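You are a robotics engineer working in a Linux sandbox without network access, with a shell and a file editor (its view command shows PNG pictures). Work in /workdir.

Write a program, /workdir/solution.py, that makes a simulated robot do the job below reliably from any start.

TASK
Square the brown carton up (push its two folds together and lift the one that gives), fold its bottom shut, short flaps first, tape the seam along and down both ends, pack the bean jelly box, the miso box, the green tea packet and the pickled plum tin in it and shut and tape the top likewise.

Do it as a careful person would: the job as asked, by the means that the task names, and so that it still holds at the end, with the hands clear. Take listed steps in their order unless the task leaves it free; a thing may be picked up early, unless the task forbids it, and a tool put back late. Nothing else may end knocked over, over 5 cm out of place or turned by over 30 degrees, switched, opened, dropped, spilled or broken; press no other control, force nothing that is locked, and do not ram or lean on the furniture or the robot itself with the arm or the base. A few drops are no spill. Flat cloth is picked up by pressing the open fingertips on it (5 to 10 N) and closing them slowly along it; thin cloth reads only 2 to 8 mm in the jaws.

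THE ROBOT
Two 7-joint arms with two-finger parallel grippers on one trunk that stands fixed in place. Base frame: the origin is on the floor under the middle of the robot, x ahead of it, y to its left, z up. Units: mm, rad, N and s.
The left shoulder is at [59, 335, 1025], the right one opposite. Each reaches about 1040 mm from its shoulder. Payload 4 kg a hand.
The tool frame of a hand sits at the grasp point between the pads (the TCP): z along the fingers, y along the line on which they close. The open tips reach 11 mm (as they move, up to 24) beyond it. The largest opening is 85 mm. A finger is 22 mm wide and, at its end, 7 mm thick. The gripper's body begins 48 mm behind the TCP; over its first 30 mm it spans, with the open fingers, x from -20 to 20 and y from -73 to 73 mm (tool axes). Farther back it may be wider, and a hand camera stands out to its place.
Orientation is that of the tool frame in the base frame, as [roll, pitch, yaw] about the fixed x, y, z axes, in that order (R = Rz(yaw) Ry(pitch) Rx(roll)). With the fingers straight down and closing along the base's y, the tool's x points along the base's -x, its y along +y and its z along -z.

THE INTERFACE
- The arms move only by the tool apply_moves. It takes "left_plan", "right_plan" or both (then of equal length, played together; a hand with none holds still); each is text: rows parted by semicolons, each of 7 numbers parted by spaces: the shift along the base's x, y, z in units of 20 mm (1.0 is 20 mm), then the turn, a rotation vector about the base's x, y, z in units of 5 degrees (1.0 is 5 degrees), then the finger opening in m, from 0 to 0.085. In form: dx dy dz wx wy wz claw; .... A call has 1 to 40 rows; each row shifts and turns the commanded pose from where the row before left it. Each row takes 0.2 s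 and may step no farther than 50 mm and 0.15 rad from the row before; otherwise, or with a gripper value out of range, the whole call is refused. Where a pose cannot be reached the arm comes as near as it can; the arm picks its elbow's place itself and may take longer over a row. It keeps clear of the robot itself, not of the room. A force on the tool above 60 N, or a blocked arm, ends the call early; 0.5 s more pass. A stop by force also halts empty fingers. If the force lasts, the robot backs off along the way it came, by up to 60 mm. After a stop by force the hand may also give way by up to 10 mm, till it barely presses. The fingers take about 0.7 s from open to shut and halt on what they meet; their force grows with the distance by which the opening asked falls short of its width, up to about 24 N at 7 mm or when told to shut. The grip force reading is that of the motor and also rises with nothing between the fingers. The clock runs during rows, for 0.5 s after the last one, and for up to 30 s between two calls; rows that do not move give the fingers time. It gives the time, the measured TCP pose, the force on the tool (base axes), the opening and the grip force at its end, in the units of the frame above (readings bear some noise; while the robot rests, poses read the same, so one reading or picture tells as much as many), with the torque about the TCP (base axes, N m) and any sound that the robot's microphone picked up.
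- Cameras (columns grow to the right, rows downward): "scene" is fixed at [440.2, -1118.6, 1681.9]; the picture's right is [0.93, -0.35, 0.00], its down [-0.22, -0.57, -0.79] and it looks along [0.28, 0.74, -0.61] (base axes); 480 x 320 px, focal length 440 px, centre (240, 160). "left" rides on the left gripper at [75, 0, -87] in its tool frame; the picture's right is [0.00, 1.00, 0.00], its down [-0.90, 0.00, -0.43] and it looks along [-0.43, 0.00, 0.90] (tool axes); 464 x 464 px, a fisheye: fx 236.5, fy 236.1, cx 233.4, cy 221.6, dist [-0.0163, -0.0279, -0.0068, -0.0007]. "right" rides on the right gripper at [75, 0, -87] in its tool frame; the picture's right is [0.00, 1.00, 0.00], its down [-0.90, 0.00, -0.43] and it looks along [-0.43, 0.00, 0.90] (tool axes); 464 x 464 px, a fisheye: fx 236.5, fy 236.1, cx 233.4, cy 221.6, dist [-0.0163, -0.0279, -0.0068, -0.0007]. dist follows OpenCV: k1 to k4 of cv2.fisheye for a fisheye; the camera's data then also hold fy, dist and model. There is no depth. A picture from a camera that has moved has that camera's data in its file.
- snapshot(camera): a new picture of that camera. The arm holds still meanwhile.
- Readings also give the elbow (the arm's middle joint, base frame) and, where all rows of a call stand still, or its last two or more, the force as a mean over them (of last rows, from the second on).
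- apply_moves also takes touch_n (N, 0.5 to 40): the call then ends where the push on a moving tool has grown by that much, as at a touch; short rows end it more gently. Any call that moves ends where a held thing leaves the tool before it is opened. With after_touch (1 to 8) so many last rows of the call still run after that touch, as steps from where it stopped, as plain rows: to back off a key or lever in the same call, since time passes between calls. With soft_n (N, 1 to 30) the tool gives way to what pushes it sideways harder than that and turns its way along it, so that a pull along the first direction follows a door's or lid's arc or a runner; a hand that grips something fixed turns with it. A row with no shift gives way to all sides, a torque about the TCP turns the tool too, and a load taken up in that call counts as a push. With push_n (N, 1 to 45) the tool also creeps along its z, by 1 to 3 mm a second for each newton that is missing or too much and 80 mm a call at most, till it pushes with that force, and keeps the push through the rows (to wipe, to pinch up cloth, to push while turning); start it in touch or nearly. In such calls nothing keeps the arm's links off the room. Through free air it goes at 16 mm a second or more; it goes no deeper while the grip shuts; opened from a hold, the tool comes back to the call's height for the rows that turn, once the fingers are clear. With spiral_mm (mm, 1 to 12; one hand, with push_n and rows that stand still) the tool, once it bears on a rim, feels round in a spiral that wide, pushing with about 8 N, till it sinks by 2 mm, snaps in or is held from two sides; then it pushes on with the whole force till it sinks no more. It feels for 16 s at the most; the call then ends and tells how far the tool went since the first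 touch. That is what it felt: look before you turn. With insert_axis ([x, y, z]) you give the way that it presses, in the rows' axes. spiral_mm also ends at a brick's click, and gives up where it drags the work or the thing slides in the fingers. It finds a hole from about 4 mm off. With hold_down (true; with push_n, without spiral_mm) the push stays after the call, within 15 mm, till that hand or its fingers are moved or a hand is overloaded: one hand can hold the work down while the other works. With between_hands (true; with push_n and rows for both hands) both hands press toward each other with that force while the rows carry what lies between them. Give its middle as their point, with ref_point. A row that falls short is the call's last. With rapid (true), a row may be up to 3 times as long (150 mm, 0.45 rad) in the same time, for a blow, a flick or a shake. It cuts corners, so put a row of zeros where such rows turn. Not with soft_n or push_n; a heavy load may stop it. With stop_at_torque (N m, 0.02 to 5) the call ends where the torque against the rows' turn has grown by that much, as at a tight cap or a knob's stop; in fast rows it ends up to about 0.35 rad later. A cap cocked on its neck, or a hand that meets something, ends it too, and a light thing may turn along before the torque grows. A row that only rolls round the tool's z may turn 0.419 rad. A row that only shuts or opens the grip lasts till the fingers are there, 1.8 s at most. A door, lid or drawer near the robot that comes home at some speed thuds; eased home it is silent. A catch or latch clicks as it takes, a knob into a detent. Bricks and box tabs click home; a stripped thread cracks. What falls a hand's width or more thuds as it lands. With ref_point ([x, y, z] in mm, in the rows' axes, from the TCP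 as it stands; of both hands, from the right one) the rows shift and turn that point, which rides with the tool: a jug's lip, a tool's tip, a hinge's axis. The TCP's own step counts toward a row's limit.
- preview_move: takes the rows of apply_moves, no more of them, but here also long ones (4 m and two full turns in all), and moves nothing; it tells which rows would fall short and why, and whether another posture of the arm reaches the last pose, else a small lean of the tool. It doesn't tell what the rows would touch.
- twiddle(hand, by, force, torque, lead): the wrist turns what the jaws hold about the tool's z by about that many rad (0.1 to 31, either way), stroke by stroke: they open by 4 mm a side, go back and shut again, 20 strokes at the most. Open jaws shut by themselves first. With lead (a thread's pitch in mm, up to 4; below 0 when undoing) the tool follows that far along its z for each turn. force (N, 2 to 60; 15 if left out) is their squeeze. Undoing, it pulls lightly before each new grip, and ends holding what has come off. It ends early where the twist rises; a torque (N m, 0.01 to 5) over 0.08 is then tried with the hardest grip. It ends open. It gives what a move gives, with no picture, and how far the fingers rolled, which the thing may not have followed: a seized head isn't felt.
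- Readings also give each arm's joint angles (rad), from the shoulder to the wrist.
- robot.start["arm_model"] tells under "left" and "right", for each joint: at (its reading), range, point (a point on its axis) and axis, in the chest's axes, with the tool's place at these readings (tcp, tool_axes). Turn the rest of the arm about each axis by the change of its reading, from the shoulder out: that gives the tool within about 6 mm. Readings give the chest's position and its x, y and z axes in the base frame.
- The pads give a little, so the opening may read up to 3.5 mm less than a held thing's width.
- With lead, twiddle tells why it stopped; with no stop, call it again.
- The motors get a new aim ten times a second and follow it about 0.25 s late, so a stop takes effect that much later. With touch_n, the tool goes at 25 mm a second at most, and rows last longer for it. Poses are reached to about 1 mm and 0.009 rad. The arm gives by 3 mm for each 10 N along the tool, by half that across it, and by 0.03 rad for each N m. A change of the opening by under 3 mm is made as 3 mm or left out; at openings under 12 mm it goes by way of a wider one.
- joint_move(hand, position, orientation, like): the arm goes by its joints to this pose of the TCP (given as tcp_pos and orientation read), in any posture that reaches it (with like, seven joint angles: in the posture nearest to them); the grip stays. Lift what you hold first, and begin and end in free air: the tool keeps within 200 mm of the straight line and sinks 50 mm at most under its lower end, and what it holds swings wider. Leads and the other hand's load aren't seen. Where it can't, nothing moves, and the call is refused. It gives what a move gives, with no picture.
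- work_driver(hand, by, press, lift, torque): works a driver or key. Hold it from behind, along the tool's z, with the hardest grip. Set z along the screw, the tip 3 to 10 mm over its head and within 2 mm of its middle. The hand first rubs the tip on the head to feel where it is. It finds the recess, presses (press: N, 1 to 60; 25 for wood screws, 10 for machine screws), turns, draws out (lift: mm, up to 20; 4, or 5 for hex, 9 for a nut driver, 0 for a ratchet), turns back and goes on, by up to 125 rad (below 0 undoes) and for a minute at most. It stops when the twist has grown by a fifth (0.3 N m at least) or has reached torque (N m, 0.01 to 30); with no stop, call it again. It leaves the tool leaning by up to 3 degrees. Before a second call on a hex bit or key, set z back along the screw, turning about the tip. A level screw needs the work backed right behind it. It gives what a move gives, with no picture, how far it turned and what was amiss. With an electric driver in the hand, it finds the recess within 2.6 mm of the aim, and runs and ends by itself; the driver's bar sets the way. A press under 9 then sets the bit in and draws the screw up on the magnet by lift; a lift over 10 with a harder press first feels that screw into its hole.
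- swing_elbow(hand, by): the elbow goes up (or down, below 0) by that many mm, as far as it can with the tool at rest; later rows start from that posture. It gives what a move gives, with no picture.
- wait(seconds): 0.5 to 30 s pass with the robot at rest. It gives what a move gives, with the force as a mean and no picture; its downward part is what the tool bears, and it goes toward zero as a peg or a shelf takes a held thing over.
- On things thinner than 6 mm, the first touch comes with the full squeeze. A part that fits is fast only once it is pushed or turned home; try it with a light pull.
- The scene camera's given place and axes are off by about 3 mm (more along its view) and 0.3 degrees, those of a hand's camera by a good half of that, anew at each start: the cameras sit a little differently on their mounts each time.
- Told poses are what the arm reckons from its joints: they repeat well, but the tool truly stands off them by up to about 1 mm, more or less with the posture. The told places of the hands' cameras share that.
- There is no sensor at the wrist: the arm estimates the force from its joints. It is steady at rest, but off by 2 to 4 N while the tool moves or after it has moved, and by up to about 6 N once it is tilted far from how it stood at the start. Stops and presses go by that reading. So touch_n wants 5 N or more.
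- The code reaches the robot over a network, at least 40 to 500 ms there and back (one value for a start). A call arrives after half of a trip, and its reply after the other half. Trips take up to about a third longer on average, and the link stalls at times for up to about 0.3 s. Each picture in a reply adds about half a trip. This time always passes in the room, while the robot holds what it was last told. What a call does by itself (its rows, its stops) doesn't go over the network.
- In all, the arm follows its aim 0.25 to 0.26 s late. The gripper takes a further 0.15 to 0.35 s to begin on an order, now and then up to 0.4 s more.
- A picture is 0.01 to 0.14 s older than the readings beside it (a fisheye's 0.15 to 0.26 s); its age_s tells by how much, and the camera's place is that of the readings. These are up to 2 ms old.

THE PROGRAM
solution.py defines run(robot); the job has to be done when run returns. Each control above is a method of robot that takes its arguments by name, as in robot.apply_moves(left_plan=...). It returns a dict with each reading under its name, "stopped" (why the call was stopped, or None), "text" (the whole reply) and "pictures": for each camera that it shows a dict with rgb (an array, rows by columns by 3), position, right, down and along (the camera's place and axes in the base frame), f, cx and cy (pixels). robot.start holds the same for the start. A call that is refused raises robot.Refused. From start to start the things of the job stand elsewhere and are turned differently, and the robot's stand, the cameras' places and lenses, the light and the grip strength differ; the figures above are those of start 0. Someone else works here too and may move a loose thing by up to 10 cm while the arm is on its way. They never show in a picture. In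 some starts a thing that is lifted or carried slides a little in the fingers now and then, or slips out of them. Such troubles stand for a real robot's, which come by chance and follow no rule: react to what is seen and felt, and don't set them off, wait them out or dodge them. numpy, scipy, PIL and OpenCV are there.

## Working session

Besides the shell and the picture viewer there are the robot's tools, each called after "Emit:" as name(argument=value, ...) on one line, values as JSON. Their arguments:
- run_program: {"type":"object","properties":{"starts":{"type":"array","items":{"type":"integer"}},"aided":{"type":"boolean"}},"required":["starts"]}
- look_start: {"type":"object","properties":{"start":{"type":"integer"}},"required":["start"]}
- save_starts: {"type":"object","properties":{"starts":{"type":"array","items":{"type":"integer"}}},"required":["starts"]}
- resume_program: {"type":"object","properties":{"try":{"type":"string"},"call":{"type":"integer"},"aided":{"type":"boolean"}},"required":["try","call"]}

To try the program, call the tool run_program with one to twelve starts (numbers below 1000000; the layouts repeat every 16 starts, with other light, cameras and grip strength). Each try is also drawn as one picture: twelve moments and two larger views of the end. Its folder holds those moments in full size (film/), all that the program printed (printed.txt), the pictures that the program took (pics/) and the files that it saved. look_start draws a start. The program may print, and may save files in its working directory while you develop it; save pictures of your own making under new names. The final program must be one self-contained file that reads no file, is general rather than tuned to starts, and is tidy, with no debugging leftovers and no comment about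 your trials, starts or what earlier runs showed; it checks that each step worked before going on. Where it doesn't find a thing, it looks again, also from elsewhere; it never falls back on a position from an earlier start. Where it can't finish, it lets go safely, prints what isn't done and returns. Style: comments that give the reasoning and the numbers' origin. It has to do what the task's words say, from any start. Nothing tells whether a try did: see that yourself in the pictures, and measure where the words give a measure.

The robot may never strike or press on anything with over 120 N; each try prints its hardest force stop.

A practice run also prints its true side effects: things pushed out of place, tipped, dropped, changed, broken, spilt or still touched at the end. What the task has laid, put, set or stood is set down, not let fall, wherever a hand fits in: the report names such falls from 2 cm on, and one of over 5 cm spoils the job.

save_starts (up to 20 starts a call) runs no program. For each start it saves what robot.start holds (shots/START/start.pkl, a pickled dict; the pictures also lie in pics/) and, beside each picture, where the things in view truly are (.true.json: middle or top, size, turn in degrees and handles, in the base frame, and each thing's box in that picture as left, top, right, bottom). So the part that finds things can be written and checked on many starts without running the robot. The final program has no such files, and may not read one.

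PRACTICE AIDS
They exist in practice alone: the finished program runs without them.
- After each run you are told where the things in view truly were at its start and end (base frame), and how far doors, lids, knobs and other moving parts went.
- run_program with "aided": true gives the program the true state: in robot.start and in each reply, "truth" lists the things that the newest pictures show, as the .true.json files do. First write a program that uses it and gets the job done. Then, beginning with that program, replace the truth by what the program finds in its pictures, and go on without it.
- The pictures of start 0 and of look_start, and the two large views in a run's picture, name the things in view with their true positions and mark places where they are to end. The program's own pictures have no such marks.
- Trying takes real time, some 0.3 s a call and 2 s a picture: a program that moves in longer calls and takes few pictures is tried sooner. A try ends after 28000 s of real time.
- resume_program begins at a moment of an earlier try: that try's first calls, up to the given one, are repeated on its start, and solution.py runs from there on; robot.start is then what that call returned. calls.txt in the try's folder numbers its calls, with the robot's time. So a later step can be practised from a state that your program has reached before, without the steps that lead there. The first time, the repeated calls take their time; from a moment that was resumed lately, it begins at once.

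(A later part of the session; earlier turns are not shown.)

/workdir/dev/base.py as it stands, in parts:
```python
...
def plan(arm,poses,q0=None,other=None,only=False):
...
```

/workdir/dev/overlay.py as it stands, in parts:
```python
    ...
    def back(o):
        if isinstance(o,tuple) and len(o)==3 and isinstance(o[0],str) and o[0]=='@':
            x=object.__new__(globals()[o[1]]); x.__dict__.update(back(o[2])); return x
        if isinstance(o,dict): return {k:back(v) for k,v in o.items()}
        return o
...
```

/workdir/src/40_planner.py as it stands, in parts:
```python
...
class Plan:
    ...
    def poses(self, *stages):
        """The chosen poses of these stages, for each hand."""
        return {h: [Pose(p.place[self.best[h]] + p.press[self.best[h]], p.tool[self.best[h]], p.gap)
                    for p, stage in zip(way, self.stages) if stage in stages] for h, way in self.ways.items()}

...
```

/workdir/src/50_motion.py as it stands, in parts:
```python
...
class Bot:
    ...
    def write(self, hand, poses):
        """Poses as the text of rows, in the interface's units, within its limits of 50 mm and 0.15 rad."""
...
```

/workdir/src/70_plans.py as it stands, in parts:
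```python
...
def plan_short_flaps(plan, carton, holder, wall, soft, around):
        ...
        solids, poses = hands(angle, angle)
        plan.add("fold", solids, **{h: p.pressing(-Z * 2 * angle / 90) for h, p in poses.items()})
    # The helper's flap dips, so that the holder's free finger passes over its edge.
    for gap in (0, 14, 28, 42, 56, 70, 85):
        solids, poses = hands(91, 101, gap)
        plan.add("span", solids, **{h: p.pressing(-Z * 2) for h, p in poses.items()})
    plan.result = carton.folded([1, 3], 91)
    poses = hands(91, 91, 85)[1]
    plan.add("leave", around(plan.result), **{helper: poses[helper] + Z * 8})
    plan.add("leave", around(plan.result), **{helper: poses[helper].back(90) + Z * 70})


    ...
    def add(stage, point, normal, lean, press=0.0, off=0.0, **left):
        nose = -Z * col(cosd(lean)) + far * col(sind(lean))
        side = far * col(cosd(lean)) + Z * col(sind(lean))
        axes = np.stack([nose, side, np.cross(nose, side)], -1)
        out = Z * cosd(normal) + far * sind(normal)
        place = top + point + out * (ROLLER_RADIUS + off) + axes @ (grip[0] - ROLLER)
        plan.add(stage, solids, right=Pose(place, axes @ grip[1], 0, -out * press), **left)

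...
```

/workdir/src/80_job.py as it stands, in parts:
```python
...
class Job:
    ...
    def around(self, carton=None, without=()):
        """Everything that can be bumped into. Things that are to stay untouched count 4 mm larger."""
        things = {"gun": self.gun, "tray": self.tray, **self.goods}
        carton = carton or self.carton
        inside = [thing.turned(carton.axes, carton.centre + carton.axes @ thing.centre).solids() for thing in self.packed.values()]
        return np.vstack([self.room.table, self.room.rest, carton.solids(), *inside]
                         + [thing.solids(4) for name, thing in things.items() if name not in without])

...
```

```bash
cd /workdir; cat dev/overlay.py dev/mock.py dev/build.py dev/logs.sh dev/mont.py dev/plan_view.py; ls runs | tail -8
```

```text
# ================= DEV OVERLAY =================
import pickle, time, json, base64, traceback
np.set_printoptions(precision=1, suppress=True, linewidth=220)
_log=open('log.txt','w') if not globals().get('MOCK') else None
def log(*a):
    s=' '.join(str(x) for x in a)
    if _log: _log.write(s+'\n'); _log.flush()
    else: LOG.append(s)
A=lambda *a:np.array(a,float)
_call=Bot.call
def call(self,control,**kw):
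    q0=np.round(self.joints(kw['hand']),2).tolist() if 'hand' in kw else 0
    try: _call(self,control,**kw)
    except Exception as e: log('   REFUSED',control,str(e)[:60],kw.get('hand'),q0,np.round(kw.get('like',0),2).tolist()); raise
    self.n=getattr(self,'n',0)+1
    for t_ in self.last.get('truth',[]) if control=='snapshot' else []: self.T[t_['name']]=t_
    known=('clock','left_','right_','chest','left joints','right joints','stops so far')
    ex=' | '.join(l.split('; the commanded')[0] for l in self.last['text'].split('\n') if l and not l.startswith(known))
    if control=='joint_move':
        e=np.abs(self.joints(kw['hand'])-kw['like']).max()
        if e>.15 or self.last['stopped']: log('   jm',kw['hand'],'off by %.2f'%e,q0,np.round(kw['like'],2).tolist(),np.round(self.joints(kw['hand']),2).tolist(),ex[:150])
    elif control=='apply_moves': self.ex=getattr(self,'ex','')+ex
Bot.call=call
_go=Bot.go
def go(self,ways,*a,**kw):
    self.ex=''
    try: return _go(self,ways,*a,**kw)
    finally:
        if VERBOSE: log('  %3d %5.0f %-9s'%(self.n,self.last['clock'],getattr(self,'tag','')[:9]),' '.join('%s e%s F%s g%.0f%s'%(h[0].upper(),np.round(self.place(h)-ways[h][-1].place).astype(int),np.round(self.force(h)).astype(int),self.gap(h),self.qd.get(h,'')) for h in ways),self.ex[:130])
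        self.tag=''; self.qd={}
Bot.go=go; Bot.qd={}
_play=Bot.play
def play(self,plan,*st,**kw):
    self.tag='+'.join(st); r=_play(self,plan,*st,**kw)
    k=max(i for i,s in enumerate(plan.stages) if s in st)
    for h in plan.ways:
        d=np.abs(self.joints(h)-plan.joints[h][k]).max()
        if d>.25: log('      joints of',h,'off plan by %.2f'%d,np.round(self.joints(h),2).tolist(),np.round(plan.joints[h][k],2).tolist())
    if set(st)&set(FILM): self.job.film(st)
    return r
Bot.play=play
def explain(p,bot):
    out=[]; name=lambda k:next(s for s in p.stages[k:] if s)+str(k)
    if not p.best:
        for h,way in p.ways.items():
            arm=bot.arms[h]; sc=np.minimum(1,np.min([arm.stretch(q.place+q.press,q.tool) for q in way],0)); t=[h,'reach',int((sc>.05).sum())]
            for k in range(len(way)):
                al=np.flatnonzero(sc>.05)
                if not len(al): break
                c,r,w=p.placed(arm,h,k,al); v=(distance(c,p.solids[k])-r)/w; sc[al]=np.minimum(sc[al],v.min(1)); n=int((sc>.05).sum())
                if n<.6*len(al):
                    i=v.min(1).argmax(); j=v[i].argmin(); t+=[name(k),n,'b%s s%d'%(arm.hand(way[k].gap)[j,:3].astype(int),np.argmin([distance(c[i,j][None],x[None])[0] for x in p.solids[k]]))]
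            out.append(' '.join(map(str,t)))
        return ' ; '.join(out)
    B={}
    for h,way in p.ways.items():
        arm=bot.arms[h]; i=p.best[h]; B[h]=[]
        for k,q in enumerate(way):
            c,sz=arm.body(p.joints[h][k][None],q.gap); c=c[0]; B[h].append((c,sz)); v=(distance(c,p.solids[k])-sz[:,0])/sz[:,1]; j=v.argmin()
            bn=lambda j:'link%d'%j if j<len(LINKS) else str(arm.hand(q.gap)[j-len(LINKS),:3].astype(int))
            out+=[(v[j],'%s %s %s s%d'%(h[0],name(k),bn(j),np.argmin([distance(c[j][None],x[None])[0] for x in p.solids[k]]))),(arm.stretch((q.place+q.press)[i],q.tool[i]),h[0]+' reach '+name(k)),(arm.ease(p.joints[h][k][None])[0],h[0]+' ease '+name(k)+str(np.round(p.joints[h][k],1)))]
            still=([bot.balls(OTHER[h])]+[b for f,b in p.other.items() if f<=k])[-1]
            if len(p.ways)==1 and still is not None:
                v=(distance_to_balls(c,still)-8-sz[:,0])/sz[:,1]; out.append((v.min(),'%s still %s %s'%(h[0],name(k),bn(v.argmin()))))
    if len(B)==2:
        for k,((c,s_),(d,t)) in enumerate(zip(B['left'],B['right'])):
            v=(cdist(c,d)-s_[:,:1]-t[:,0]-8)/np.maximum(s_[:,1:],t[:,1]); i,j=np.unravel_index(v.argmin(),v.shape); out.append((v.min(),'apart %s %s-%s'%(name(k),'link%d'%i if i<8 else bot.arms['left'].hand(p.ways['left'][k].gap)[i-8,:3].astype(int),'link%d'%j if j<8 else bot.arms['right'].hand(p.ways['right'][k].gap)[j-8,:3].astype(int))))
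    seen=set(); r=[]
    for v,t in sorted(out):
        key=t[:5] if t.split()[1] in('reach','ease','still') or t.startswith('apart') else t[0]
        if key not in seen and len(r)<3 and v<1: seen.add(key); r.append('%.2f %s'%(v,t))
    return ' ; '.join(r)
_choose=Plan.choose
def choose(self,bot):
    _choose(self,bot); t='%.2f'%self.score if self.best else self.why.replace('no room for the ','room:').replace('out of the ','reach:').replace('no posture for the ','post:').split(' ')[0]
    if self.parent or self.count>1000: bot.tried[-1]+='>'+t; bot.plans[-1]=max(self,bot.plans[-1],key=lambda p:p.merit)
    else: bot.tried.append(t); bot.plans.append(self)
    return self
Plan.choose=choose
_best=best_plan
def best_plan(bot,what,plans,*a):
    bot.tried=[]; bot.plans=[]; t=time.time()
    try: p=_best(bot,what,plans,*a)
    except Trouble:
        log(' PLAN FAIL',what,bot.tried)
        for q in bot.plans[:6]: log('      why:',explain(q,bot))
        raise
    d=lambda h:(lambda z:'%s az%d ln%d'%(h[0],bearing(-z),np.degrees(np.arccos(-z[2]))))(p.ways[h][len(p.stages)//2].tool[p.best[h]][:,2])
    if what!='stand back' or p.score<.7: log(' plan',what,'=%.2f'%p.score,' '.join(bot.tried),'%.0fs'%(time.time()-t),[d(h) for h in p.ways])
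    if p.score<.7: log('      why:',explain(p,bot))
    bot.plan=p; return p
def snap(self,cam):
    b=self.bot; b.call('snapshot',camera=cam); b.cur={t['name']:t for t in b.last.get('truth',[])}
    self.shots.append(dict(n=b.n,cam=cam,step=self.stepname,pic={k:v for k,v in b.last['pictures'][cam].items() if k!='rgb'},jpg=cv2.imencode('.png',b.last['pictures'][cam]['rgb'])[1],truth=b.cur,
        q={h:b.joints(h) for h in HANDS},gap={h:b.gap(h) for h in HANDS},carton=self.carton and dict(self.carton.__dict__),grip=getattr(self,'grip',None)))
    pickle.dump(self.shots[-1],open('shot%03d.pkl'%b.n,'wb')); return b.cur
def flaps_text(T):
    return ' '.join('%s=%g'%(''.join(w[:2] for w in n.split()[2:]),t['now']) for n,t in T.items() if 'now' in t and (n.endswith('left wall') or 'flap' in n and abs(t['now'])>.9))
def film(self,st):
    T=snap(self,'scene'); c=T.get('brown carton',{}); log('      ##',st,flaps_text(T),c.get('centre'),'tilt',c.get('tilt'))
Job.film=film
def truth_carton(T,old=None):
    from scipy.optimize import least_squares
    P={n[13:]:t for n,t in T.items() if n.startswith('brown carton ') and 'pivot' in t}; names=('front','left','back','right')
    if len(P)<3 or not any('wall' in n for n in P) or not any('flap' in n for n in P): return None
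    w=next(n for n in P if 'wall' in n); skew=P[w]['now']; skew=180-skew if w=='back wall' else skew
    flaps=np.array([[P.get('%s %s flap'%(n,m),{}).get('now',np.nan) for n in names] for m in('bottom','top')],float)
    def res(x):
        c=Carton(x[:3],Rotation.from_rotvec(x[3:]).as_matrix(),skew); r=[]
        for n,t in P.items():
            i=names.index(n.split()[0]); mid,out,_,_=c.wall(i)
            if 'wall' in n: r+=[mid+out*CARD/2-t['centre'],(-c.axes[:,2]-t['axis'])*100]
            else:
                e=int('top' in n); r+=[c.flap(i,e)[0]+out*CARD/2-t['pivot'],(np.cross(out,c.axes[:,2])*(2*e-1)-t['axis'])*100]
        return np.concatenate(r)
    up=-unit(A(*P[w]['axis'])); o=np.cross(up,[.3,.5,.81])
    f=min((least_squares(res,np.r_[P[w]['centre'],rotvec(frame(up,turn(up,a)@o))],max_nfev=15) for a in(0,120,240)),key=lambda f:f.cost)
    if np.abs(f.fun).max()>4: log('   truth fit residual',np.abs(f.fun).max())
    return Carton(f.x[:3],Rotation.from_rotvec(f.x[3:]).as_matrix(),skew,flaps)
def renamed(c,old):
    """the same carton in the naming nearest to old"""
    best=None
    for sa,su in itertools.product((1,-1),repeat=2):
        al,up=c.axes[:,0]*sa,c.axes[:,2]*su; ax=np.column_stack([al,np.cross(up,al),up]); f=c.flaps[::su]
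        f=f[:,[0 if sa*su>0 else 2,1 if sa>0 else 3,2 if sa*su>0 else 0,3 if sa>0 else 1]]
        o=Carton(c.centre,ax,c.skew if su>0 else 180-c.skew,f); s=np.trace(ax.T@old.axes)
        if best is None or s>best[0]: best=s,o
    o=best[1]; o.flaps=np.where(np.isnan(o.flaps),old.flaps,o.flaps); return o
def change(a,b): return norm(a.centre-b.centre),np.degrees(norm(rotvec(a.axes@b.axes.T)))
def true_thing(name,t):
    c=A(*t['centre'])
    if 'gun' in name: return Thing(GUN_BLOCKS,c,turn(Z,t['yaw'])@turn(Y,t['tilt']))
    if 'tray' in name: return Thing(block(TRAY),c,turn(Z,t['yaw']))
    return goods(name,c,t['yaw'])
def t_carton(self):
    T={}
    for cam in('left','right','scene'):
        T.update(snap(self,cam)); c=truth_carton(T,self.carton)
        if c is not None and cam!='left': break
    if c is None: log('   carton not seen'); return False
    if self.carton is None: self.carton=c; c.flaps=np.nan_to_num(c.flaps); return True
    c=renamed(c,self.carton); d=change(c,self.carton)
    if d[0]>2.5 or d[1]>1 or abs(c.skew-self.carton.skew)>1: log('   carton off by',c.centre-self.carton.centre,'%.1f deg'%d[1],flaps_text(T))
    self.carton=c; return d[0]>3 or d[1]>1.5
def t_gun(self):
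    t=snap(self,'right').get('red tape gun')
    if not t: return False
    g=true_thing('gun',t); d=change(g,self.gun); self.gun=g; return d[0]>3 or d[1]>2
def t_goods(self,name):
    T={**snap(self,'left'),**snap(self,'right')}
    if name not in T: return False
    g=true_thing(name,T[name]); d=change(g,self.goods[name]); self.goods[name]=g; return d[0]>3 or d[1]>3
def t_grip(self):
    b=self.bot; t=snap(self,'right')['red tape gun']; g=self.grip
    # the gun can only pivot about the closing line and slide: solve from its centre and tilt
    c=(A(*t['centre'])-b.place('right'))@b.tool('right'); c0=-g[0]@g[1]
    log('   grip: gun centre in tool',c,'expected',c0,'yaw/tilt',t['yaw'],t['tilt'],'gap',b.gap('right'))
    a=np.degrees(np.arctan2(c[0],c[2])-np.arctan2(c0[0],c0[2]))
    if abs(a)>3: self.hold_gun((g[0],g[1]@turn(Y,-a))); log('   pivoted by %.1f'%a); return True
    return False
def t_survey(self):
    b=self.bot; st=b.robot.start; r=self.room=find_room([View(p,None) for p in st['pictures'].values()]); log('room',r.corner,r.yaw)
    solids=np.vstack([r.table+np.r_[0,0,70,np.zeros(12)],r.rest])
    for h,left in(('left',-330),('right',-950)):
        tg=r.corner+r.deep*170+r.leftward*left; home=bearing(b.arms[h].shoulder-tg)
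        b.begin(best_plan(b,'look',((plan_look,b,h,tg,solids,85,(300,420),(home-50,home+50),(0,n)) for n in(20,45,65))),solids); snap(self,h)
    snap(self,'scene'); T=b.T
    self.gun=true_thing('gun',T['red tape gun']); self.tray=true_thing('tray',T['green tray']); self.goods={n:true_thing(n,T[n]) for n in GOODS}
    self.carton=truth_carton(T,None); self.carton.flaps=np.nan_to_num(self.carton.flaps)
    json.dump(dict(T=T,room=[r.corner.tolist(),r.yaw]),open('layout.json','w'))
if TRUTH: Job.see_carton,Job.see_gun,Job.see_goods,Job.see_grip,Job.survey=t_carton,t_gun,t_goods,t_grip,t_survey
def state(job):
    def plain(o):
        if isinstance(o,(Carton,Thing,Room,Pose)): return ('@',type(o).__name__,plain(o.__dict__))
        if isinstance(o,dict): return {k:plain(v) for k,v in o.items()}
        return o
    return plain({**{k:v for k,v in job.__dict__.items() if k not in('bot','shots')},'_told':job.bot.told,'_carry':job.bot.carrying,'_n':job.bot.n})
def restore(job,s):
    def back(o):
        if isinstance(o,tuple) and len(o)==3 and isinstance(o[0],str) and o[0]=='@':
            x=object.__new__(globals()[o[1]]); x.__dict__.update(back(o[2])); return x
        if isinstance(o,dict): return {k:back(v) for k,v in o.items()}
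        return o
    s=back(s); b=job.bot; b.told,b.carrying,b.n=s.pop('_told'),s.pop('_carry'),s.pop('_n'); job.__dict__.update(s); job.hold_gun(s.get('grip'))
def run(robot):
    first=0
    if RESUME:
        first,s,start=pickle.loads(base64.b64decode(RESUME)); robot.start.update(start)
    job=Job(robot); b=job.bot; b.n=0; b.job=job; job.shots=[]; b.T={t['name']:t for t in robot.start.get('truth',[])}
    if RESUME: restore(job,s)
    keep={k:robot.start[k] for k in('arm_model','chest position','chest axes')}
    for k,(name,step) in list(enumerate(job.steps()))[first:LAST+1]:
        if not globals().get('MOCK'): pickle.dump((k,state(job),keep),open('state%02d.pkl'%k,'wb'))
        log('== %d %s  call %d  t=%.0f'%(k,name,b.n,b.last['clock'])); job.stepname=name
        try: step()
        except Exception as e:
            log('FAILED',k,name,repr(e)[:200],'' if isinstance(e,Trouble) else traceback.format_exc()[-700:]); return job
        if k==1: log('   spot',job.spot,job.seam)
    if not globals().get('MOCK'): pickle.dump((k+1,state(job),keep),open('state%02d.pkl'%(k+1),'wb'))
    log('== END call %d t=%.0f'%(b.n,b.last['clock']),b.heard); return job

_route=find_route
def find_route(arm,start,goal,*a):
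    r=_route(arm,start,goal,*a)
    if r is None: log('   no route',np.round(start,2).tolist(),np.round(goal,2).tolist())
    return r
import sys,json,pickle,glob,re,time,os; sys.path.insert(0,'/workdir/dev'); os.environ['OMP_NUM_THREADS']=os.environ['OPENBLAS_NUM_THREADS']='1'
import numpy as np, build
from scipy.spatial.transform import Rotation as Rot
def make(i,last=99,noise=0,seed=0):
    G={}; exec(compile(build.dev(last,verbose=False,mock=True),'sol','exec'),G); st=pickle.load(open(f'/workdir/shots/{i}/start.pkl','rb')); rng=np.random.default_rng(seed)
    class R:
        class Refused(Exception): pass
        def __init__(s):
            s.start=st; s.arm={h:G['Arm'](st,h) for h in G['HANDS']}; s.q={h:np.array(st[h+'_joint angles']) for h in s.arm}; s.g={h:85 for h in s.arm}; s.t=0
            s.cmd={h:(np.array(st[h+'_tcp_pos']),Rot.from_euler('xyz',st[h+'_orientation']).as_matrix()) for h in s.arm}
        def out(s):
            o=dict(text='',stopped=None,clock=s.t)
            for h in s.arm: o.update({h+'_tcp_pos':s.cmd[h][0],h+'_orientation':Rot.from_matrix(s.cmd[h][1]).as_euler('xyz'),h+'_finger_gap':s.g[h],h+'_force':[0,0,0],h+'_joint angles':s.q[h],h+'_finger_force':0})
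            return o
        def apply_moves(s,**k):
            for h in s.arm:
                if h+'_plan' in k:
                    rows=np.array([[float(x) for x in r.split()] for r in k[h+'_plan'].split(';')])
                    for r in rows:
                        s.cmd[h]=(s.cmd[h][0]+r[:3]*20,Rot.from_rotvec(np.radians(r[3:6]*5)).as_matrix()@s.cmd[h][1]); s.g[h]=r[6]*1000
                        s.q[h]=s.arm[h].track(s.q[h][None],*s.cmd[h],2)[0][0]
            s.t+=len(rows)*.2+.8; return s.out()
        def wait(s,seconds): s.t+=seconds; return s.out()
        def joint_move(s,hand,position,orientation,like):
            s.q[hand]=np.array(like); s.cmd[hand]=(np.array(position),Rot.from_euler('xyz',orientation).as_matrix()); s.t+=3.3; return s.out()
    J=G['Job']; L=json.load(open(f'/workdir/dev/layouts/{i}.json')); T=L['T']
    def survey(s):
        s.room=G['Room'](np.array(L['room'][0]),L['room'][1]); tt=G['true_thing']
        s.gun=tt('gun',T['red tape gun']); s.tray=tt('tray',T['green tray']); s.goods={n:tt(n,T[n]) for n in G['GOODS']}
        s.carton=G['truth_carton'](T,None); s.carton.flaps=np.nan_to_num(s.carton.flaps)
    J.survey=survey
    for n in dir(J):
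        if n.startswith('see_'): setattr(J,n,lambda s,*a,**k:False)
        if n.startswith('check_'): setattr(J,n,lambda s,*a,**k:True)
    return G,R()
def one(a):
    i,last=a; G,r=make(i,last); t=time.time(); G['run'](r); open(f'/workdir/tmp/mock{i}.txt','w').write('\n'.join(G['LOG'])+'\n'); L=G['LOG']
    sc=[];k=None
    for l in L:
        if l.startswith('=='): k=l.split()[1]
        if l.startswith(' plan'):
            v=float(re.search(r'=(\d\.\d\d)',l).group(1))
            if v<.65: sc.append('%s:%s=%.2f'%(k,l.split()[1],v))
    f=max([n for n,l in enumerate(L) if 'PLAN FAIL' in l],default=None)
    return '%2d %s %s | %s (%.0fs)'%(i,next((l.strip() for l in L if 'spot' in l),''),' '.join(sc),L[-1][:700],time.time()-t)+(''.join('\n     '+l[:250] for l in L[f:-1]) if f and 'no way' in L[-1] or "get at" in L[-1] else '')
if __name__=='__main__':
    from multiprocessing import Pool
    ids=[int(x) for x in sys.argv[1].split(',')] if sys.argv[1]!='all' else range(16); last=int(sys.argv[2]) if len(sys.argv)>2 else 99
    for s in Pool(2).imap(one,[(i,last) for i in ids]): print(s,flush=True)
import sys,glob,base64,argparse,pickle,py_compile
def source(): return ''.join(open(f).read() for f in sorted(glob.glob('/workdir/src/*.py')))
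def dev(last=99,truth=True,resume='',film=(),verbose=True,mock=False,extra=''):
    return source()+'\nLAST=%d; TRUTH=%r; RESUME=%r; FILM=%r; VERBOSE=%r; MOCK=%r; LOG=[]\n'%(last,truth,resume,tuple(film),verbose,mock)+open('/workdir/dev/overlay.py').read()+extra
if __name__=='__main__':
    a=argparse.ArgumentParser(); a.add_argument('--final',action='store_true'); a.add_argument('--last',type=int,default=99); a.add_argument('--see',action='store_true'); a.add_argument('--resume',nargs=2); a.add_argument('--film',default=''); a.add_argument('--extra'); a=a.parse_args()
    r=''
    if a.resume:
        d=glob.glob('/workdir/runs/%03d_*'%int(a.resume[0]))[0]; raw=open(d+'/state%02d.pkl'%int(a.resume[1]),'rb').read(); r=base64.b64encode(raw).decode(); print(d.split('/')[-1],'call',pickle.loads(raw)[1]['_n'])
    open('/workdir/solution.py','w').write(source() if a.final else dev(a.last,not a.see,r,a.film.split(','),extra=open(a.extra).read() if a.extra else ''))
    py_compile.compile('/workdir/solution.py',doraise=True)
#!/bin/bash
# logs of the last run (all starts), from step $1 on
n=$(ls /workdir/runs | tail -1 | cut -c1-3); n=${3:-$n}
for d in /workdir/runs/${n}_*; do echo "#### $d"; awk -v k=${1:-0} '/^== [0-9]/{on=($2>=k)} /^FAILED/{on=1} on' $d/log.txt | cut -c1-${2:-200}; done
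import sys
from PIL import Image, ImageDraw
def mont(files,out,scale=2,cols=2,crop=None,rot=0):
    ims=[]
    for f in files:
        im=Image.open(f).convert('RGB')
        if crop: im=im.crop(crop)
        if rot: im=im.rotate(rot)
        im=im.resize((int(im.width*scale),int(im.height*scale)),Image.LANCZOS)
        ImageDraw.Draw(im).text((4,4),f.split('/')[-1],fill=(255,255,0)); ims.append(im)
    w=max(i.width for i in ims);h=max(i.height for i in ims)
    cols=min(cols,len(ims))
    W=Image.new('RGB',(w*cols,h*((len(ims)+cols-1)//cols)))
    for k,i in enumerate(ims): W.paste(i,((k%cols)*w,(k//cols)*h))
    W.save(out)
if __name__=='__main__':
    import argparse
    a=argparse.ArgumentParser(); a.add_argument('f',nargs='+'); a.add_argument('-o',default='/workdir/tmp/m.png'); a.add_argument('-s',type=float,default=1); a.add_argument('-c',type=int,default=3); a.add_argument('-r',type=int,default=0); a.add_argument('-k',default=None)
    a=a.parse_args(); mont(a.f,a.o,a.s,a.c,tuple(map(int,a.k.split(','))) if a.k else None,a.r)
import sys,json; sys.path.insert(0,'/workdir/dev')
import numpy as np, cv2, mock
ims=[]
for i in map(int,sys.argv[1].split(',')):
    G,r=mock.make(i,1); job=G['run'](r); im=np.full((520,520,3),255,np.uint8)
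    px=lambda p:(int(260-p[1]/4-(0 if i not in(3,8,12) else 60)),int(400-p[0]/4))
    def draw(sol,c):
        for cs in G['corners'](sol): cv2.polylines(im,[cv2.convexHull(np.array([px(p) for p in cs]))],True,c,1)
    draw(job.room.table,(0,0,0)); draw(job.room.rest,(160,160,160)); draw(job.carton.solids(),(0,100,200)); draw(job.gun.solids(),(0,0,255)); draw(job.tray.solids(),(0,160,0))
    for g in job.goods.values(): draw(g.solids(),(200,0,200))
    draw(G['block']((226,156,10),job.spot,job.seam),(255,0,0))
    for h in 'left','right':
        s=job.bot.arms[h].shoulder; cv2.circle(im,px(s),3,(0,0,0),-1); cv2.circle(im,px(s),175,(200,200,200),1)
    cv2.putText(im,str(i),(5,20),0,.7,(0,0,0)); ims.append(im)
while len(ims)%3: ims.append(ims[0]*0)
cv2.imwrite('/workdir/tmp/m.png',np.vstack([np.hstack(ims[k:k+3]) for k in range(0,len(ims),3)]))
025_start4
026_start1
026_start4
027_start1
027_start4
028_start1
029_start1
029_start4
```

```bash
cd /workdir; python3 - <<'E'
import re
p='src/70_plans.py'; s=open(p).read()
s=s.replace("""    plan.add("leave", around(plan.result), **{helper: poses[helper] + Z * 8})
    plan.add("leave", around(plan.result), **{helper: poses[helper].back(90) + Z * 70})
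""","""    plan.add("leave", around(plan.result), **{helper: poses[helper] - out * 12 + Z * 6})
    plan.add("leave", around(plan.result), **{helper: poses[helper].back(40) - out * 40 + Z * 15})
    plan.add("leave", around(plan.result), **{helper: poses[helper].back(80) - out * 50 + Z * 60})
""")
open(p,'w').write(s)
E
time python3 dev/mock.py 4,1 9; grep -A3 "short" tmp/mock1.txt tmp/mock4.txt | cut -c1-250
```

```text
 4 spot [618.5 -13.2 740. ] -30.0  | == END call 103 t=340  (65s)
 1 spot [621. -85. 740.] -39.0  | == END call 95 t=311  (51s)
tmp/mock1.txt: plan fold the short flaps =0.76 0.31>0.31>0.76 12s ['r az-128 ln10', 'l az121 ln59']
tmp/mock1.txt- plan fold a long flap =1.00 1.00 1s ['l az102 ln60']
tmp/mock1.txt- plan fold a long flap =1.00 1.00 1s ['r az-137 ln34']
tmp/mock1.txt-== 7 take the tape gun  call 61  t=203
--
tmp/mock4.txt: plan fold the short flaps =0.68 0.68>0.68>0.68>0.68 reach:left>reach:left reach:left>reach:left reach:right>room:right 24s ['r az-119 ln10', 'l az149 ln45']
tmp/mock4.txt-      why: 0.68 r reach start0 ; 0.69 r fold4 [7 3 8] s12 ; 0.75 apart span18 [ -6 -10 -16]-[  7  67 -40]
tmp/mock4.txt- plan fold a long flap =1.00 1.00 1s ['l az95 ln45']
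tmp/mock4.txt- plan fold a long flap =1.00 1.00 1s ['r az-123 ln56']
real	1m6.394s
user	1m53.499s
sys	0m1.448s
```

```bash
cd /workdir; python3 dev/build.py --last 9 --film fold,span,press,hold,on,off,cut
```

```text
(no output)
```

Emit:
run_program(starts=[4,1], aided=true)

```text
start 4: the program ran to its end; ended at 235 s after 85 calls; force stops 1, the hardest at 65 N; side effects: carton back bottom is still touched; carton front bottom is still touched; picture: runs/030_start4/film.png
truly, at the start (base frame, mm): brown carton middle [657.0, -30.0, 742.0], turned -94.0 degrees; bean jelly box middle [741.0, 259.0, 758.0], turned -91.0 degrees; brown carton inside top [613.0, -27.0, 818.0], turned -94.0 degrees; miso box middle [664.0, 301.0, 764.0], turned -91.0 degrees; green tea packet middle [582.0, 302.0, 762.0], turned -91.0 degrees; pickled plum tin middle [618.0, 205.0, 765.0], turned -91.0 degrees; brown carton back bottom flap middle [558.0, -173.0, 751.0], turned to 0.0 degrees (shut 90.0, open 0.0); brown carton front bottom flap middle [569.0, -24.0, 742.0], turned to 0.0 degrees (shut 90.0, open 0.0); brown carton back wall middle [647.0, -180.0, 751.0], turned to 178.0 degrees (shut 90.0, open 0.0); green tray middle [659.0, 261.0, 747.0], turned -91.0 degrees; brown carton left bottom flap middle [575.0, 11.0, 748.0], turned to 0.0 degrees (shut 90.0, open 0.0); brown carton left wall middle [660.0, 5.0, 748.0], turned to 2.0 degrees (shut 90.0, open 0.0); brown carton back top flap middle [735.0, -186.0, 751.0], turned to 0.0 degrees (shut 90.0, open 0.0); brown carton front top flap middle [746.0, -36.0, 742.0], turned to 0.0 degrees (shut 90.0, open 0.0); brown carton left top flap middle [745.0, -1.0, 748.0], turned to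 0.0 degrees (shut 90.0, open 0.0); red tape gun middle [705.0, -434.0, 769.0], turned -8.0 degrees
truly, at the end (base frame, mm): brown carton middle [579.0, -116.0, 866.0], turned -4.0 degrees; bean jelly box middle [741.0, 259.0, 758.0], turned -91.0 degrees; miso box middle [664.0, 301.0, 764.0], turned -91.0 degrees; green tea packet middle [582.0, 302.0, 762.0], turned -91.0 degrees; pickled plum tin middle [618.0, 205.0, 765.0], turned -91.0 degrees; brown carton back bottom flap middle [675.0, 12.0, 954.0], turned to -12.1 degrees (shut 90.0, open 0.0); brown carton front bottom flap middle [580.0, -106.0, 953.0], turned to 14.8 degrees (shut 90.0, open 0.0); brown carton back wall middle [674.0, 5.0, 866.0], turned to 124.7 degrees (shut 90.0, open 0.0); brown carton right bottom flap middle [726.0, -56.0, 948.0], turned to 23.1 degrees (shut 90.0, open 0.0); brown carton left bottom flap middle [513.0, -44.0, 951.0], turned to -6.0 degrees (shut 90.0, open 0.0); brown carton left wall middle [516.0, -46.0, 866.0], turned to 55.3 degrees (shut 90.0, open 0.0); brown carton back top flap middle [674.0, 3.0, 778.0], turned to 3.0 degrees (shut 90.0, open 0.0); brown carton right wall middle [738.0, -65.0, 866.0], turned to 55.3 degrees (shut 90.0, open 0.0); brown carton left top flap middle [516.0, -45.0, 781.0], turned to -0.0 degrees (shut 90.0, open 0.0); brown carton right top flap middle [739.0, -65.0, 781.0], turned to -1.2 degrees (shut 90.0, open 0.0); brown carton front top flap middle [579.0, -121.0, 777.0], turned to -9.5 degrees (shut 90.0, open 0.0)
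truly, parts that move: brown carton back bottom flap turns from 90 (shut) to 0 (open) degrees: 0 at the start, -12.1 to 3.7 on the way, -12.1 at the end; brown carton front bottom flap turns from 90 (shut) to 0 (open) degrees: 0 at the start, -0.6 to 14.8 on the way, 14.8 at the end; brown carton back wall turns from 90 (shut) to 0 (open) degrees: 178 at the start, 45 to 178 on the way, 124.7 at the end; brown carton left bottom flap turns from 90 (shut) to 0 (open) degrees: 0 at the start, -6 to 0.7 on the way, -6 at the end; brown carton left wall turns from 90 (shut) to 0 (open) degrees: 2 at the start, 2 to 135 on the way, 55.3 at the end; brown carton back top flap turns from 90 (shut) to 0 (open) degrees: 0 at the start, 0 to 5.6 on the way, 3 at the end; brown carton front top flap turns from 90 (shut) to 0 (open) degrees: 0 at the start, -9.5 to 2 on the way, -9.5 at the end; brown carton left top flap turns from 90 (shut) to 0 (open) degrees: 0 at the start, 0 to 0 on the way, -0 at the end

start 1: the program ran to its end; ended at 387 s after 154 calls; force stops 0; side effects: carton on the floor; picture: runs/030_start1/film.png
truly, at the start (base frame, mm): bean jelly box middle [635.0, 127.0, 758.0], turned 168.0 degrees; brown carton inside top [623.0, -94.0, 818.0], turned -104.0 degrees; miso box middle [691.0, 195.0, 764.0], turned 168.0 degrees; green tea packet middle [708.0, 275.0, 762.0], turned 168.0 degrees; pickled plum tin middle [606.0, 258.0, 765.0], turned 168.0 degrees; green tray middle [653.0, 207.0, 747.0], turned 168.0 degrees; brown carton back bottom flap middle [545.0, -230.0, 751.0], turned to 0.0 degrees (shut 90.0, open 0.0); brown carton front bottom flap middle [580.0, -84.0, 742.0], turned to 0.0 degrees (shut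 90.0, open 0.0); brown carton back wall middle [631.0, -251.0, 751.0], turned to 178.0 degrees (shut 90.0, open 0.0); brown carton left bottom flap middle [592.0, -51.0, 748.0], turned to 0.0 degrees (shut 90.0, open 0.0); brown carton left wall middle [675.0, -71.0, 748.0], turned to 2.0 degrees (shut 90.0, open 0.0); brown carton back top flap middle [718.0, -271.0, 751.0], turned to 0.0 degrees (shut 90.0, open 0.0)
truly, at the end (base frame, mm): brown carton middle [466.0, -265.0, 114.0], turned -120.0 degrees; bean jelly box middle [635.0, 127.0, 758.0], turned 168.0 degrees; brown carton inside top [466.0, -176.0, 114.0], turned -120.0 degrees; miso box middle [691.0, 195.0, 764.0], turned 168.0 degrees; green tea packet middle [708.0, 275.0, 762.0], turned 168.0 degrees; pickled plum tin middle [606.0, 258.0, 765.0], turned 168.0 degrees; red tape gun middle [702.0, -473.0, 769.0], turned 11.0 degrees; yellow t-shirt middle [885.0, -708.0, 772.0], its own corners (two of the hem, then the upper outer ends) [[879.0, -629.0, 741.0], [888.0, -702.0, 741.0], [786.0, -757.0, 741.0], [961.0, -654.0, 741.0]], the middle of its top edge [861.0, -792.0, 745.0], 20% lying open; green tray middle [653.0, 207.0, 747.0], turned 168.0 degrees
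truly, parts that move: brown carton back bottom flap turns from 90 (shut) to 0 (open) degrees: 0 at the start, -2.9 to 2.3 on the way, -1.7 at the end; brown carton front bottom flap turns from 90 (shut) to 0 (open) degrees: 0 at the start, -0.1 to 3.9 on the way, 1.1 at the end; brown carton back wall turns from 90 (shut) to 0 (open) degrees: 178 at the start, 45 to 178 on the way, 101.6 at the end; brown carton left bottom flap turns from 90 (shut) to 0 (open) degrees: 0 at the start, -1.4 to 0.6 on the way, -1.2 at the end; brown carton left wall turns from 90 (shut) to 0 (open) degrees: 2 at the start, 2 to 135 on the way, 78.4 at the end; brown carton back top flap turns from 90 (shut) to 0 (open) degrees: 0 at the start, -1.2 to 1 on the way, -0.3 at the end; brown carton left top flap turns from 90 (shut) to 0 (open) degrees: 0 at the start, 0 to 0 on the way, -0 at the end; brown carton front top flap turns from 90 (shut) to 0 (open) degrees: 0 at the start, 0 to 2.7 on the way, 0.1 at the end
```

```bash
cd /workdir; dev/logs.sh 5 190
```

```text
#### /workdir/runs/030_start1
== 5 put it in place  call 43  t=131
 plan move the carton =1.00 1.00 1s ['r az141 ln4']
   45   137           R e[0 0 0] F[ 1 -2  0] g30 
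   51   146 near      R e[-1  0  0] F[0 0 1] g30 
   52   147           R e[ 0  0 -1] F[0 0 1] g4 
   53   155 drag+set  R e[0 0 0] F[ 1 -1  1] g4 
   54   156           R e[0 0 0] F[ 1 -1  0] g30 
   55   158 leave     R e[ 0  0 -1] F[ 1  1 -1] g30 
   carton off by [ 5.  -4.5  0. ] 0.1 deg lewa=81.8
== 6 shut the bottom  call 57  t=158
 plan fold the short flaps =1.00 1.00 3s ['r az-128 ln9', 'l az89 ln62']
   58   164           R e[ 0  0 -1] F[ 1  0 -1] g0 
   65   179 near      R e[0 0 0] F[ 0 -1  0] g0 L e[-1  0  0] F[-1  0  4] g0 
   66   184 fold      R e[0 1 0] F[0 0 1] g0 L e[0 0 0] F[ 1 -1  5] g0 
      ## ('fold',) lewa=83.8 babofl=-1.1 ribofl=19.6 [613.0, -165.0, 866.0] tilt 90
   68   188 span      R e[0 0 0] F[ 1 -2  1] g85 L e[0 0 0] F[0 0 4] g0 
      ## ('span',) lewa=83.8 babofl=-1.1 ribofl=19.6 [613.0, -165.0, 866.0] tilt 90
   70   192 leave     R e[0 0 0] F[ 1 -1  1] g85 L e[-1  0 -1] F[ 0 -1  3] g0 
 plan fold a long flap =0.49 room:left>0.36>0.48>0.49>0.49 3s ['l az86 ln65']
      why: 0.49 l still fold9 [  6  10 -16]
   73   202 near      L e[-1  0  0] F[1 0 4] g0 
   74   207 fold+pres L e[7 6 5] F[ 8  6 11] g0 
      ## ('fold', 'press') babofl=2.3 lebofl=-1.4 lewa=88.6 ribofl=19.6 batofl=-1.2 frtofl=2.7 [544.0, -204.0, 866.0] tilt 90
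   76   209           R e[-1  0  1] F[ 0 -1 -1] g85 
 plan fold a long flap =1.00 1.00 1s ['r az-137 ln34']
   77   212           R e[0 0 0] F[ 1 -1 -1] g0 
   80   217 near      R e[3 0 7] F[ 1 -4 15] g0 
   81   222 fold+pres R e[-1  1 -1] F[ 2 -2  2] g0 
      ## ('fold', 'press') babofl=-2.9 ribofl=20.8 frbofl=1.1 lebofl=-1.3 lewa=75.7 [526.0, -193.0, 866.0] tilt 90
   83   226 spread+ho L e[0 0 0] F[0 0 3] g62 
      ## ('spread', 'hold') babofl=-2.4 ribofl=20.7 frbofl=1.1 lebofl=-1.3 lewa=76.9 [534.0, -221.0, 866.0] tilt 90
   85   229 leave     R e[-1  1  0] F[ 1 -2  0] g0 
== 7 take the tape gun  call 85  t=229
 plan tape the seam =0.92 0.92 5s ['r az-146 ln65', 'l az93 ln65']
 plan take the tape gun =1.00 1.00 1s ['r az-169 ln30']
   86   235           R e[0 1 0] F[ 1 -2  0] g50 
   jm right off by 0.86 [0.17, 1.23, -1.52, 0.36, 0.82, 0.84, 1.3] [-0.49, 1.38, -1.73, 0.92, 0.53, 0.59, 1.48] [-0.48, 1.19, -1.24, 0.92, -0.32, 0.58, 1.96] 
   jm right off by 0.21 [-0.48, 1.19, -1.24, 0.92, -0.32, 0.58, 1.96] [-0.7, 1.21, -1.49, 1.0, -0.7, 1.02, 1.84] [-0.68, 1.12, -1.29, 1.0, -0.92, 1.11, 1.92] 
   98   265 near      R e[0 0 0] F[ 0 -2  2] g50 
   99   267 on        R e[ 0 -1  0] F[-1 -1  1] g50 
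      ## ('on',) babofl=-2.4 lebofl=-1.3 lewa=76.9 ribofl=20.7 frbofl=1.1 [534.0, -221.0, 866.0] tilt 90
  101   269           R e[0 0 0] F[-1 -1  1] g22 
  102   273 up        R e[0 0 0] F[ 2 -2 -6] g22 
   grip: gun centre in tool [ 41.  -16.8  31.2] expected [ 41.6 -18.   24. ] yaw/tilt 11.0 11 gap 22.1
   pivoted by -7.3
== 8 tape the bottom  call 103  t=273
 plan tape the seam =0.99 0.99 2s ['r az-147 ln57', 'l az93 ln65']
   jm right off by 0.37 [-1.04, 1.29, -1.9, 1.23, -0.18, -0.29, 0.1] [-0.84, 1.36, -2.01, 1.07, -0.81, -0.75, 0.26] [-0.9, 1.18, -1.64, 1.07, -0.96, -0.55, 0.02] 
   REFUSED joint_move it found no way there; nothing moved right [-0.9, 1.18, -1.64, 1.07, -0.96, -0.55, 0.02] [-0.71, 1.33, -2.06, 1.07, -1.22, -0.37, 0.05]
   REFUSED joint_move it found no way there; nothing moved right [-0.9, 1.18, -1.64, 1.07, -0.96, -0.55, 0.02] [-0.84, 1.43, -1.92, 1.4, -0.69, -0.33, -0.03]
   jm right off by 0.99 [-1.17, 1.1, -1.66, 1.13, -1.31, -0.36, 0.14] [-1.43, 1.09, -1.8, 1.2, -1.56, -0.24, 0.3] [-1.3, 0.63, -0.81, 1.21, -1.71, 0.41, -0.32] 
   grip: gun centre in tool [ 41.3 -17.4  31.3] expected [ 38.2 -18.   29.1] yaw/tilt 123.0 93 gap 22.1
  127   322 near      R e[0 1 0] F[ 1 -2 -2] g22 L e[1 0 0] F[0 0 3] g62 
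  129   334 stick+on  R e[0 1 0] F[ 2 -3 -3] g22 L e[1 0 0] F[0 0 4] g62 
      ## ('stick', 'on') babofl=-1.7 ribofl=20.6 frbofl=1.1 lewa=78.4 lebofl=-1.2 [496.0, -219.0, 867.0] tilt 89
  131   336 make way  R e[1 0 0] F[ 2 -2 -3] g22 L e[1 0 0] F[0 0 4] g0 
  132   338 brace     R e[1 0 0] F[ 2 -2 -3] g22 L e[1 0 0] F[1 0 4] g0 
  134   350 along+off R e[ 0  0 -1] F[ 1 -1 -2] g22 L e[1 0 1] F[1 0 4] g0 heard: thud
      ## ('along', 'off')  [466.0, -265.0, 114.0] tilt 90
  136   354 cut       R e[0 0 0] F[ 1 -1 -3] g22 L e[1 0 1] F[1 0 4] g0 
      ## ('cut',)  [466.0, -265.0, 114.0] tilt 90
  138   358 leave     R e[1 0 1] F[ 0 -1 -4] g22 L e[1 0 1] F[1 0 4] g0 
  139   360 let go    R e[0 0 0] F[ 1 -1 -4] g22 L e[1 1 1] F[ 0 -1  4] g0 
== 9 put the tape gun back  call 139  t=360
   grip: gun centre in tool [ 48.5 -17.2  33.2] expected [ 38.2 -18.   29.1] yaw/tilt -37.0 91 gap 22.1
 plan put the tape gun back =1.00 1.00 1s ['r az-169 ln37']
   REFUSED joint_move it found no way there; nothing moved right [-0.06, 0.53, -1.04, 1.81, -1.45, -0.57, -0.14] [-0.19, 0.53, -0.41, 1.8, -1.26, 0.0, 0.72]
  147   380           R e[ 1 -1  1] F[ 0 -1 -1] g22 
  148   382           R e[ 0 -1  3] F[ 0 -2  3] g22 
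  149   385           R e[ 0 -1  2] F[ 0 -1  1] g50 
  150   387           R e[0 0 0] F[ 1  0 -1] g50 
== END call 150 t=387 heard: thud
#### /workdir/runs/030_start4
== 5 put it in place  call 41  t=132
 plan move the carton =1.00 1.00 1s ['r az150 ln2']
   48   150           R e[0 0 0] F[-1  0  1] g30 
   54   161 near      R e[ 0  0 -1] F[ 0  0 -1] g30 
   55   163           R e[ 0  0 -1] F[ 0  0 -1] g4 
   56   171 drag+set  R e[0 1 0] F[-1 -2  0] g4 
   57   172           R e[0 1 0] F[-1 -2  0] g30 
   58   174 leave     R e[-1  2  0] F[-1 -1  0] g30 
   carton off by [ 3.2 -1.9  0. ] 0.1 deg lewa=82.7
== 6 shut the bottom  call 60  t=174
 plan fold the short flaps =0.83 0.81>0.83 5s ['r az-119 ln14', 'l az114 ln41']
   61   181           R e[-1  1  0] F[-1  0  0] g0 L e[0 0 0] F[-1  1  0] g0 
   67   191 near      R e[0 1 1] F[-1  0  0] g0 L e[ 0  0 -1] F[-1  0  1] g0 
   68   197 fold      R e[0 0 0] F[-2  0 -1] g0 L e[0 0 0] F[-1  1  1] g0 
      ## ('fold',) lewa=84.7 ribofl=22.6 [634.0, -100.0, 866.0] tilt 90
   70   200 span      R e[0 0 1] F[ 1 -1  1] g85 L e[0 1 0] F[-2  2 -1] g0 
      ## ('span',) lebofl=-4.1 lewa=84 ribofl=22.6 frtofl=1 [653.0, -85.0, 874.0] tilt 90
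   72   204 leave     R e[0 0 0] F[-1  0  0] g85 L e[1 0 0] F[-1  0 -2] g0 
 plan fold a long flap =1.00 1.00 0s ['l az96 ln63']
   76   214 near      L e[ 0  0 -1] F[0 1 1] g0 
   77   220 fold+pres L e[5 5 4] F[6 6 8] g0 
      ## ('fold', 'press') babofl=3.7 lewa=92.2 ribofl=22.6 frtofl=2 [562.0, -146.0, 866.0] tilt 90
   79   222           R e[0 0 0] F[-1  0 -1] g85 
 plan fold a long flap =1.00 1.00 1s ['r az-119 ln52']
   80   224           R e[0 0 0] F[-1  0  0] g0 
   84   231 near      R e[ 2 -1 21] F[-4 -5 41] g0 
   85   235 fold+pres R e[ -8 -11  72] F[-3 -2 12] g6 stopped in row 19 (right hand): the force on the tool passed its limit at 65 N (the readings are from after the stop)
FAILED 6 shut the bottom Trouble('a move was stopped: stopped in row 19 (right hand): the force on the tool passed its limit at 65 N (the readings are from after the stop); the commanded pos
```

```bash
cd /workdir; ls runs/030_start4/pics | tail -12; ls runs/030_start4/film; python3 dev/mont.py $(ls runs/030_start4/pics/*scene*.png | tail -4) $(ls runs/030_start1/pics/*scene*.png | sed -n '3,12p' | tail -8 | head -2) -s 2 -c 3 -k 140,40,400,240
```

```text
078_right.json
078_right.png
084_left.json
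084_left.png
085_right.json
085_right.png
089_scene.json
089_scene.png
091_scene.json
091_scene.png
099_scene.json
099_scene.png
00_0s.png
01_10s.png
02_53s.png
03_64s.png
04_85s.png
05_108s.png
06_134s.png
07_150s.png
08_181s.png
09_197s.png
10_220s.png
11_235s.png
```

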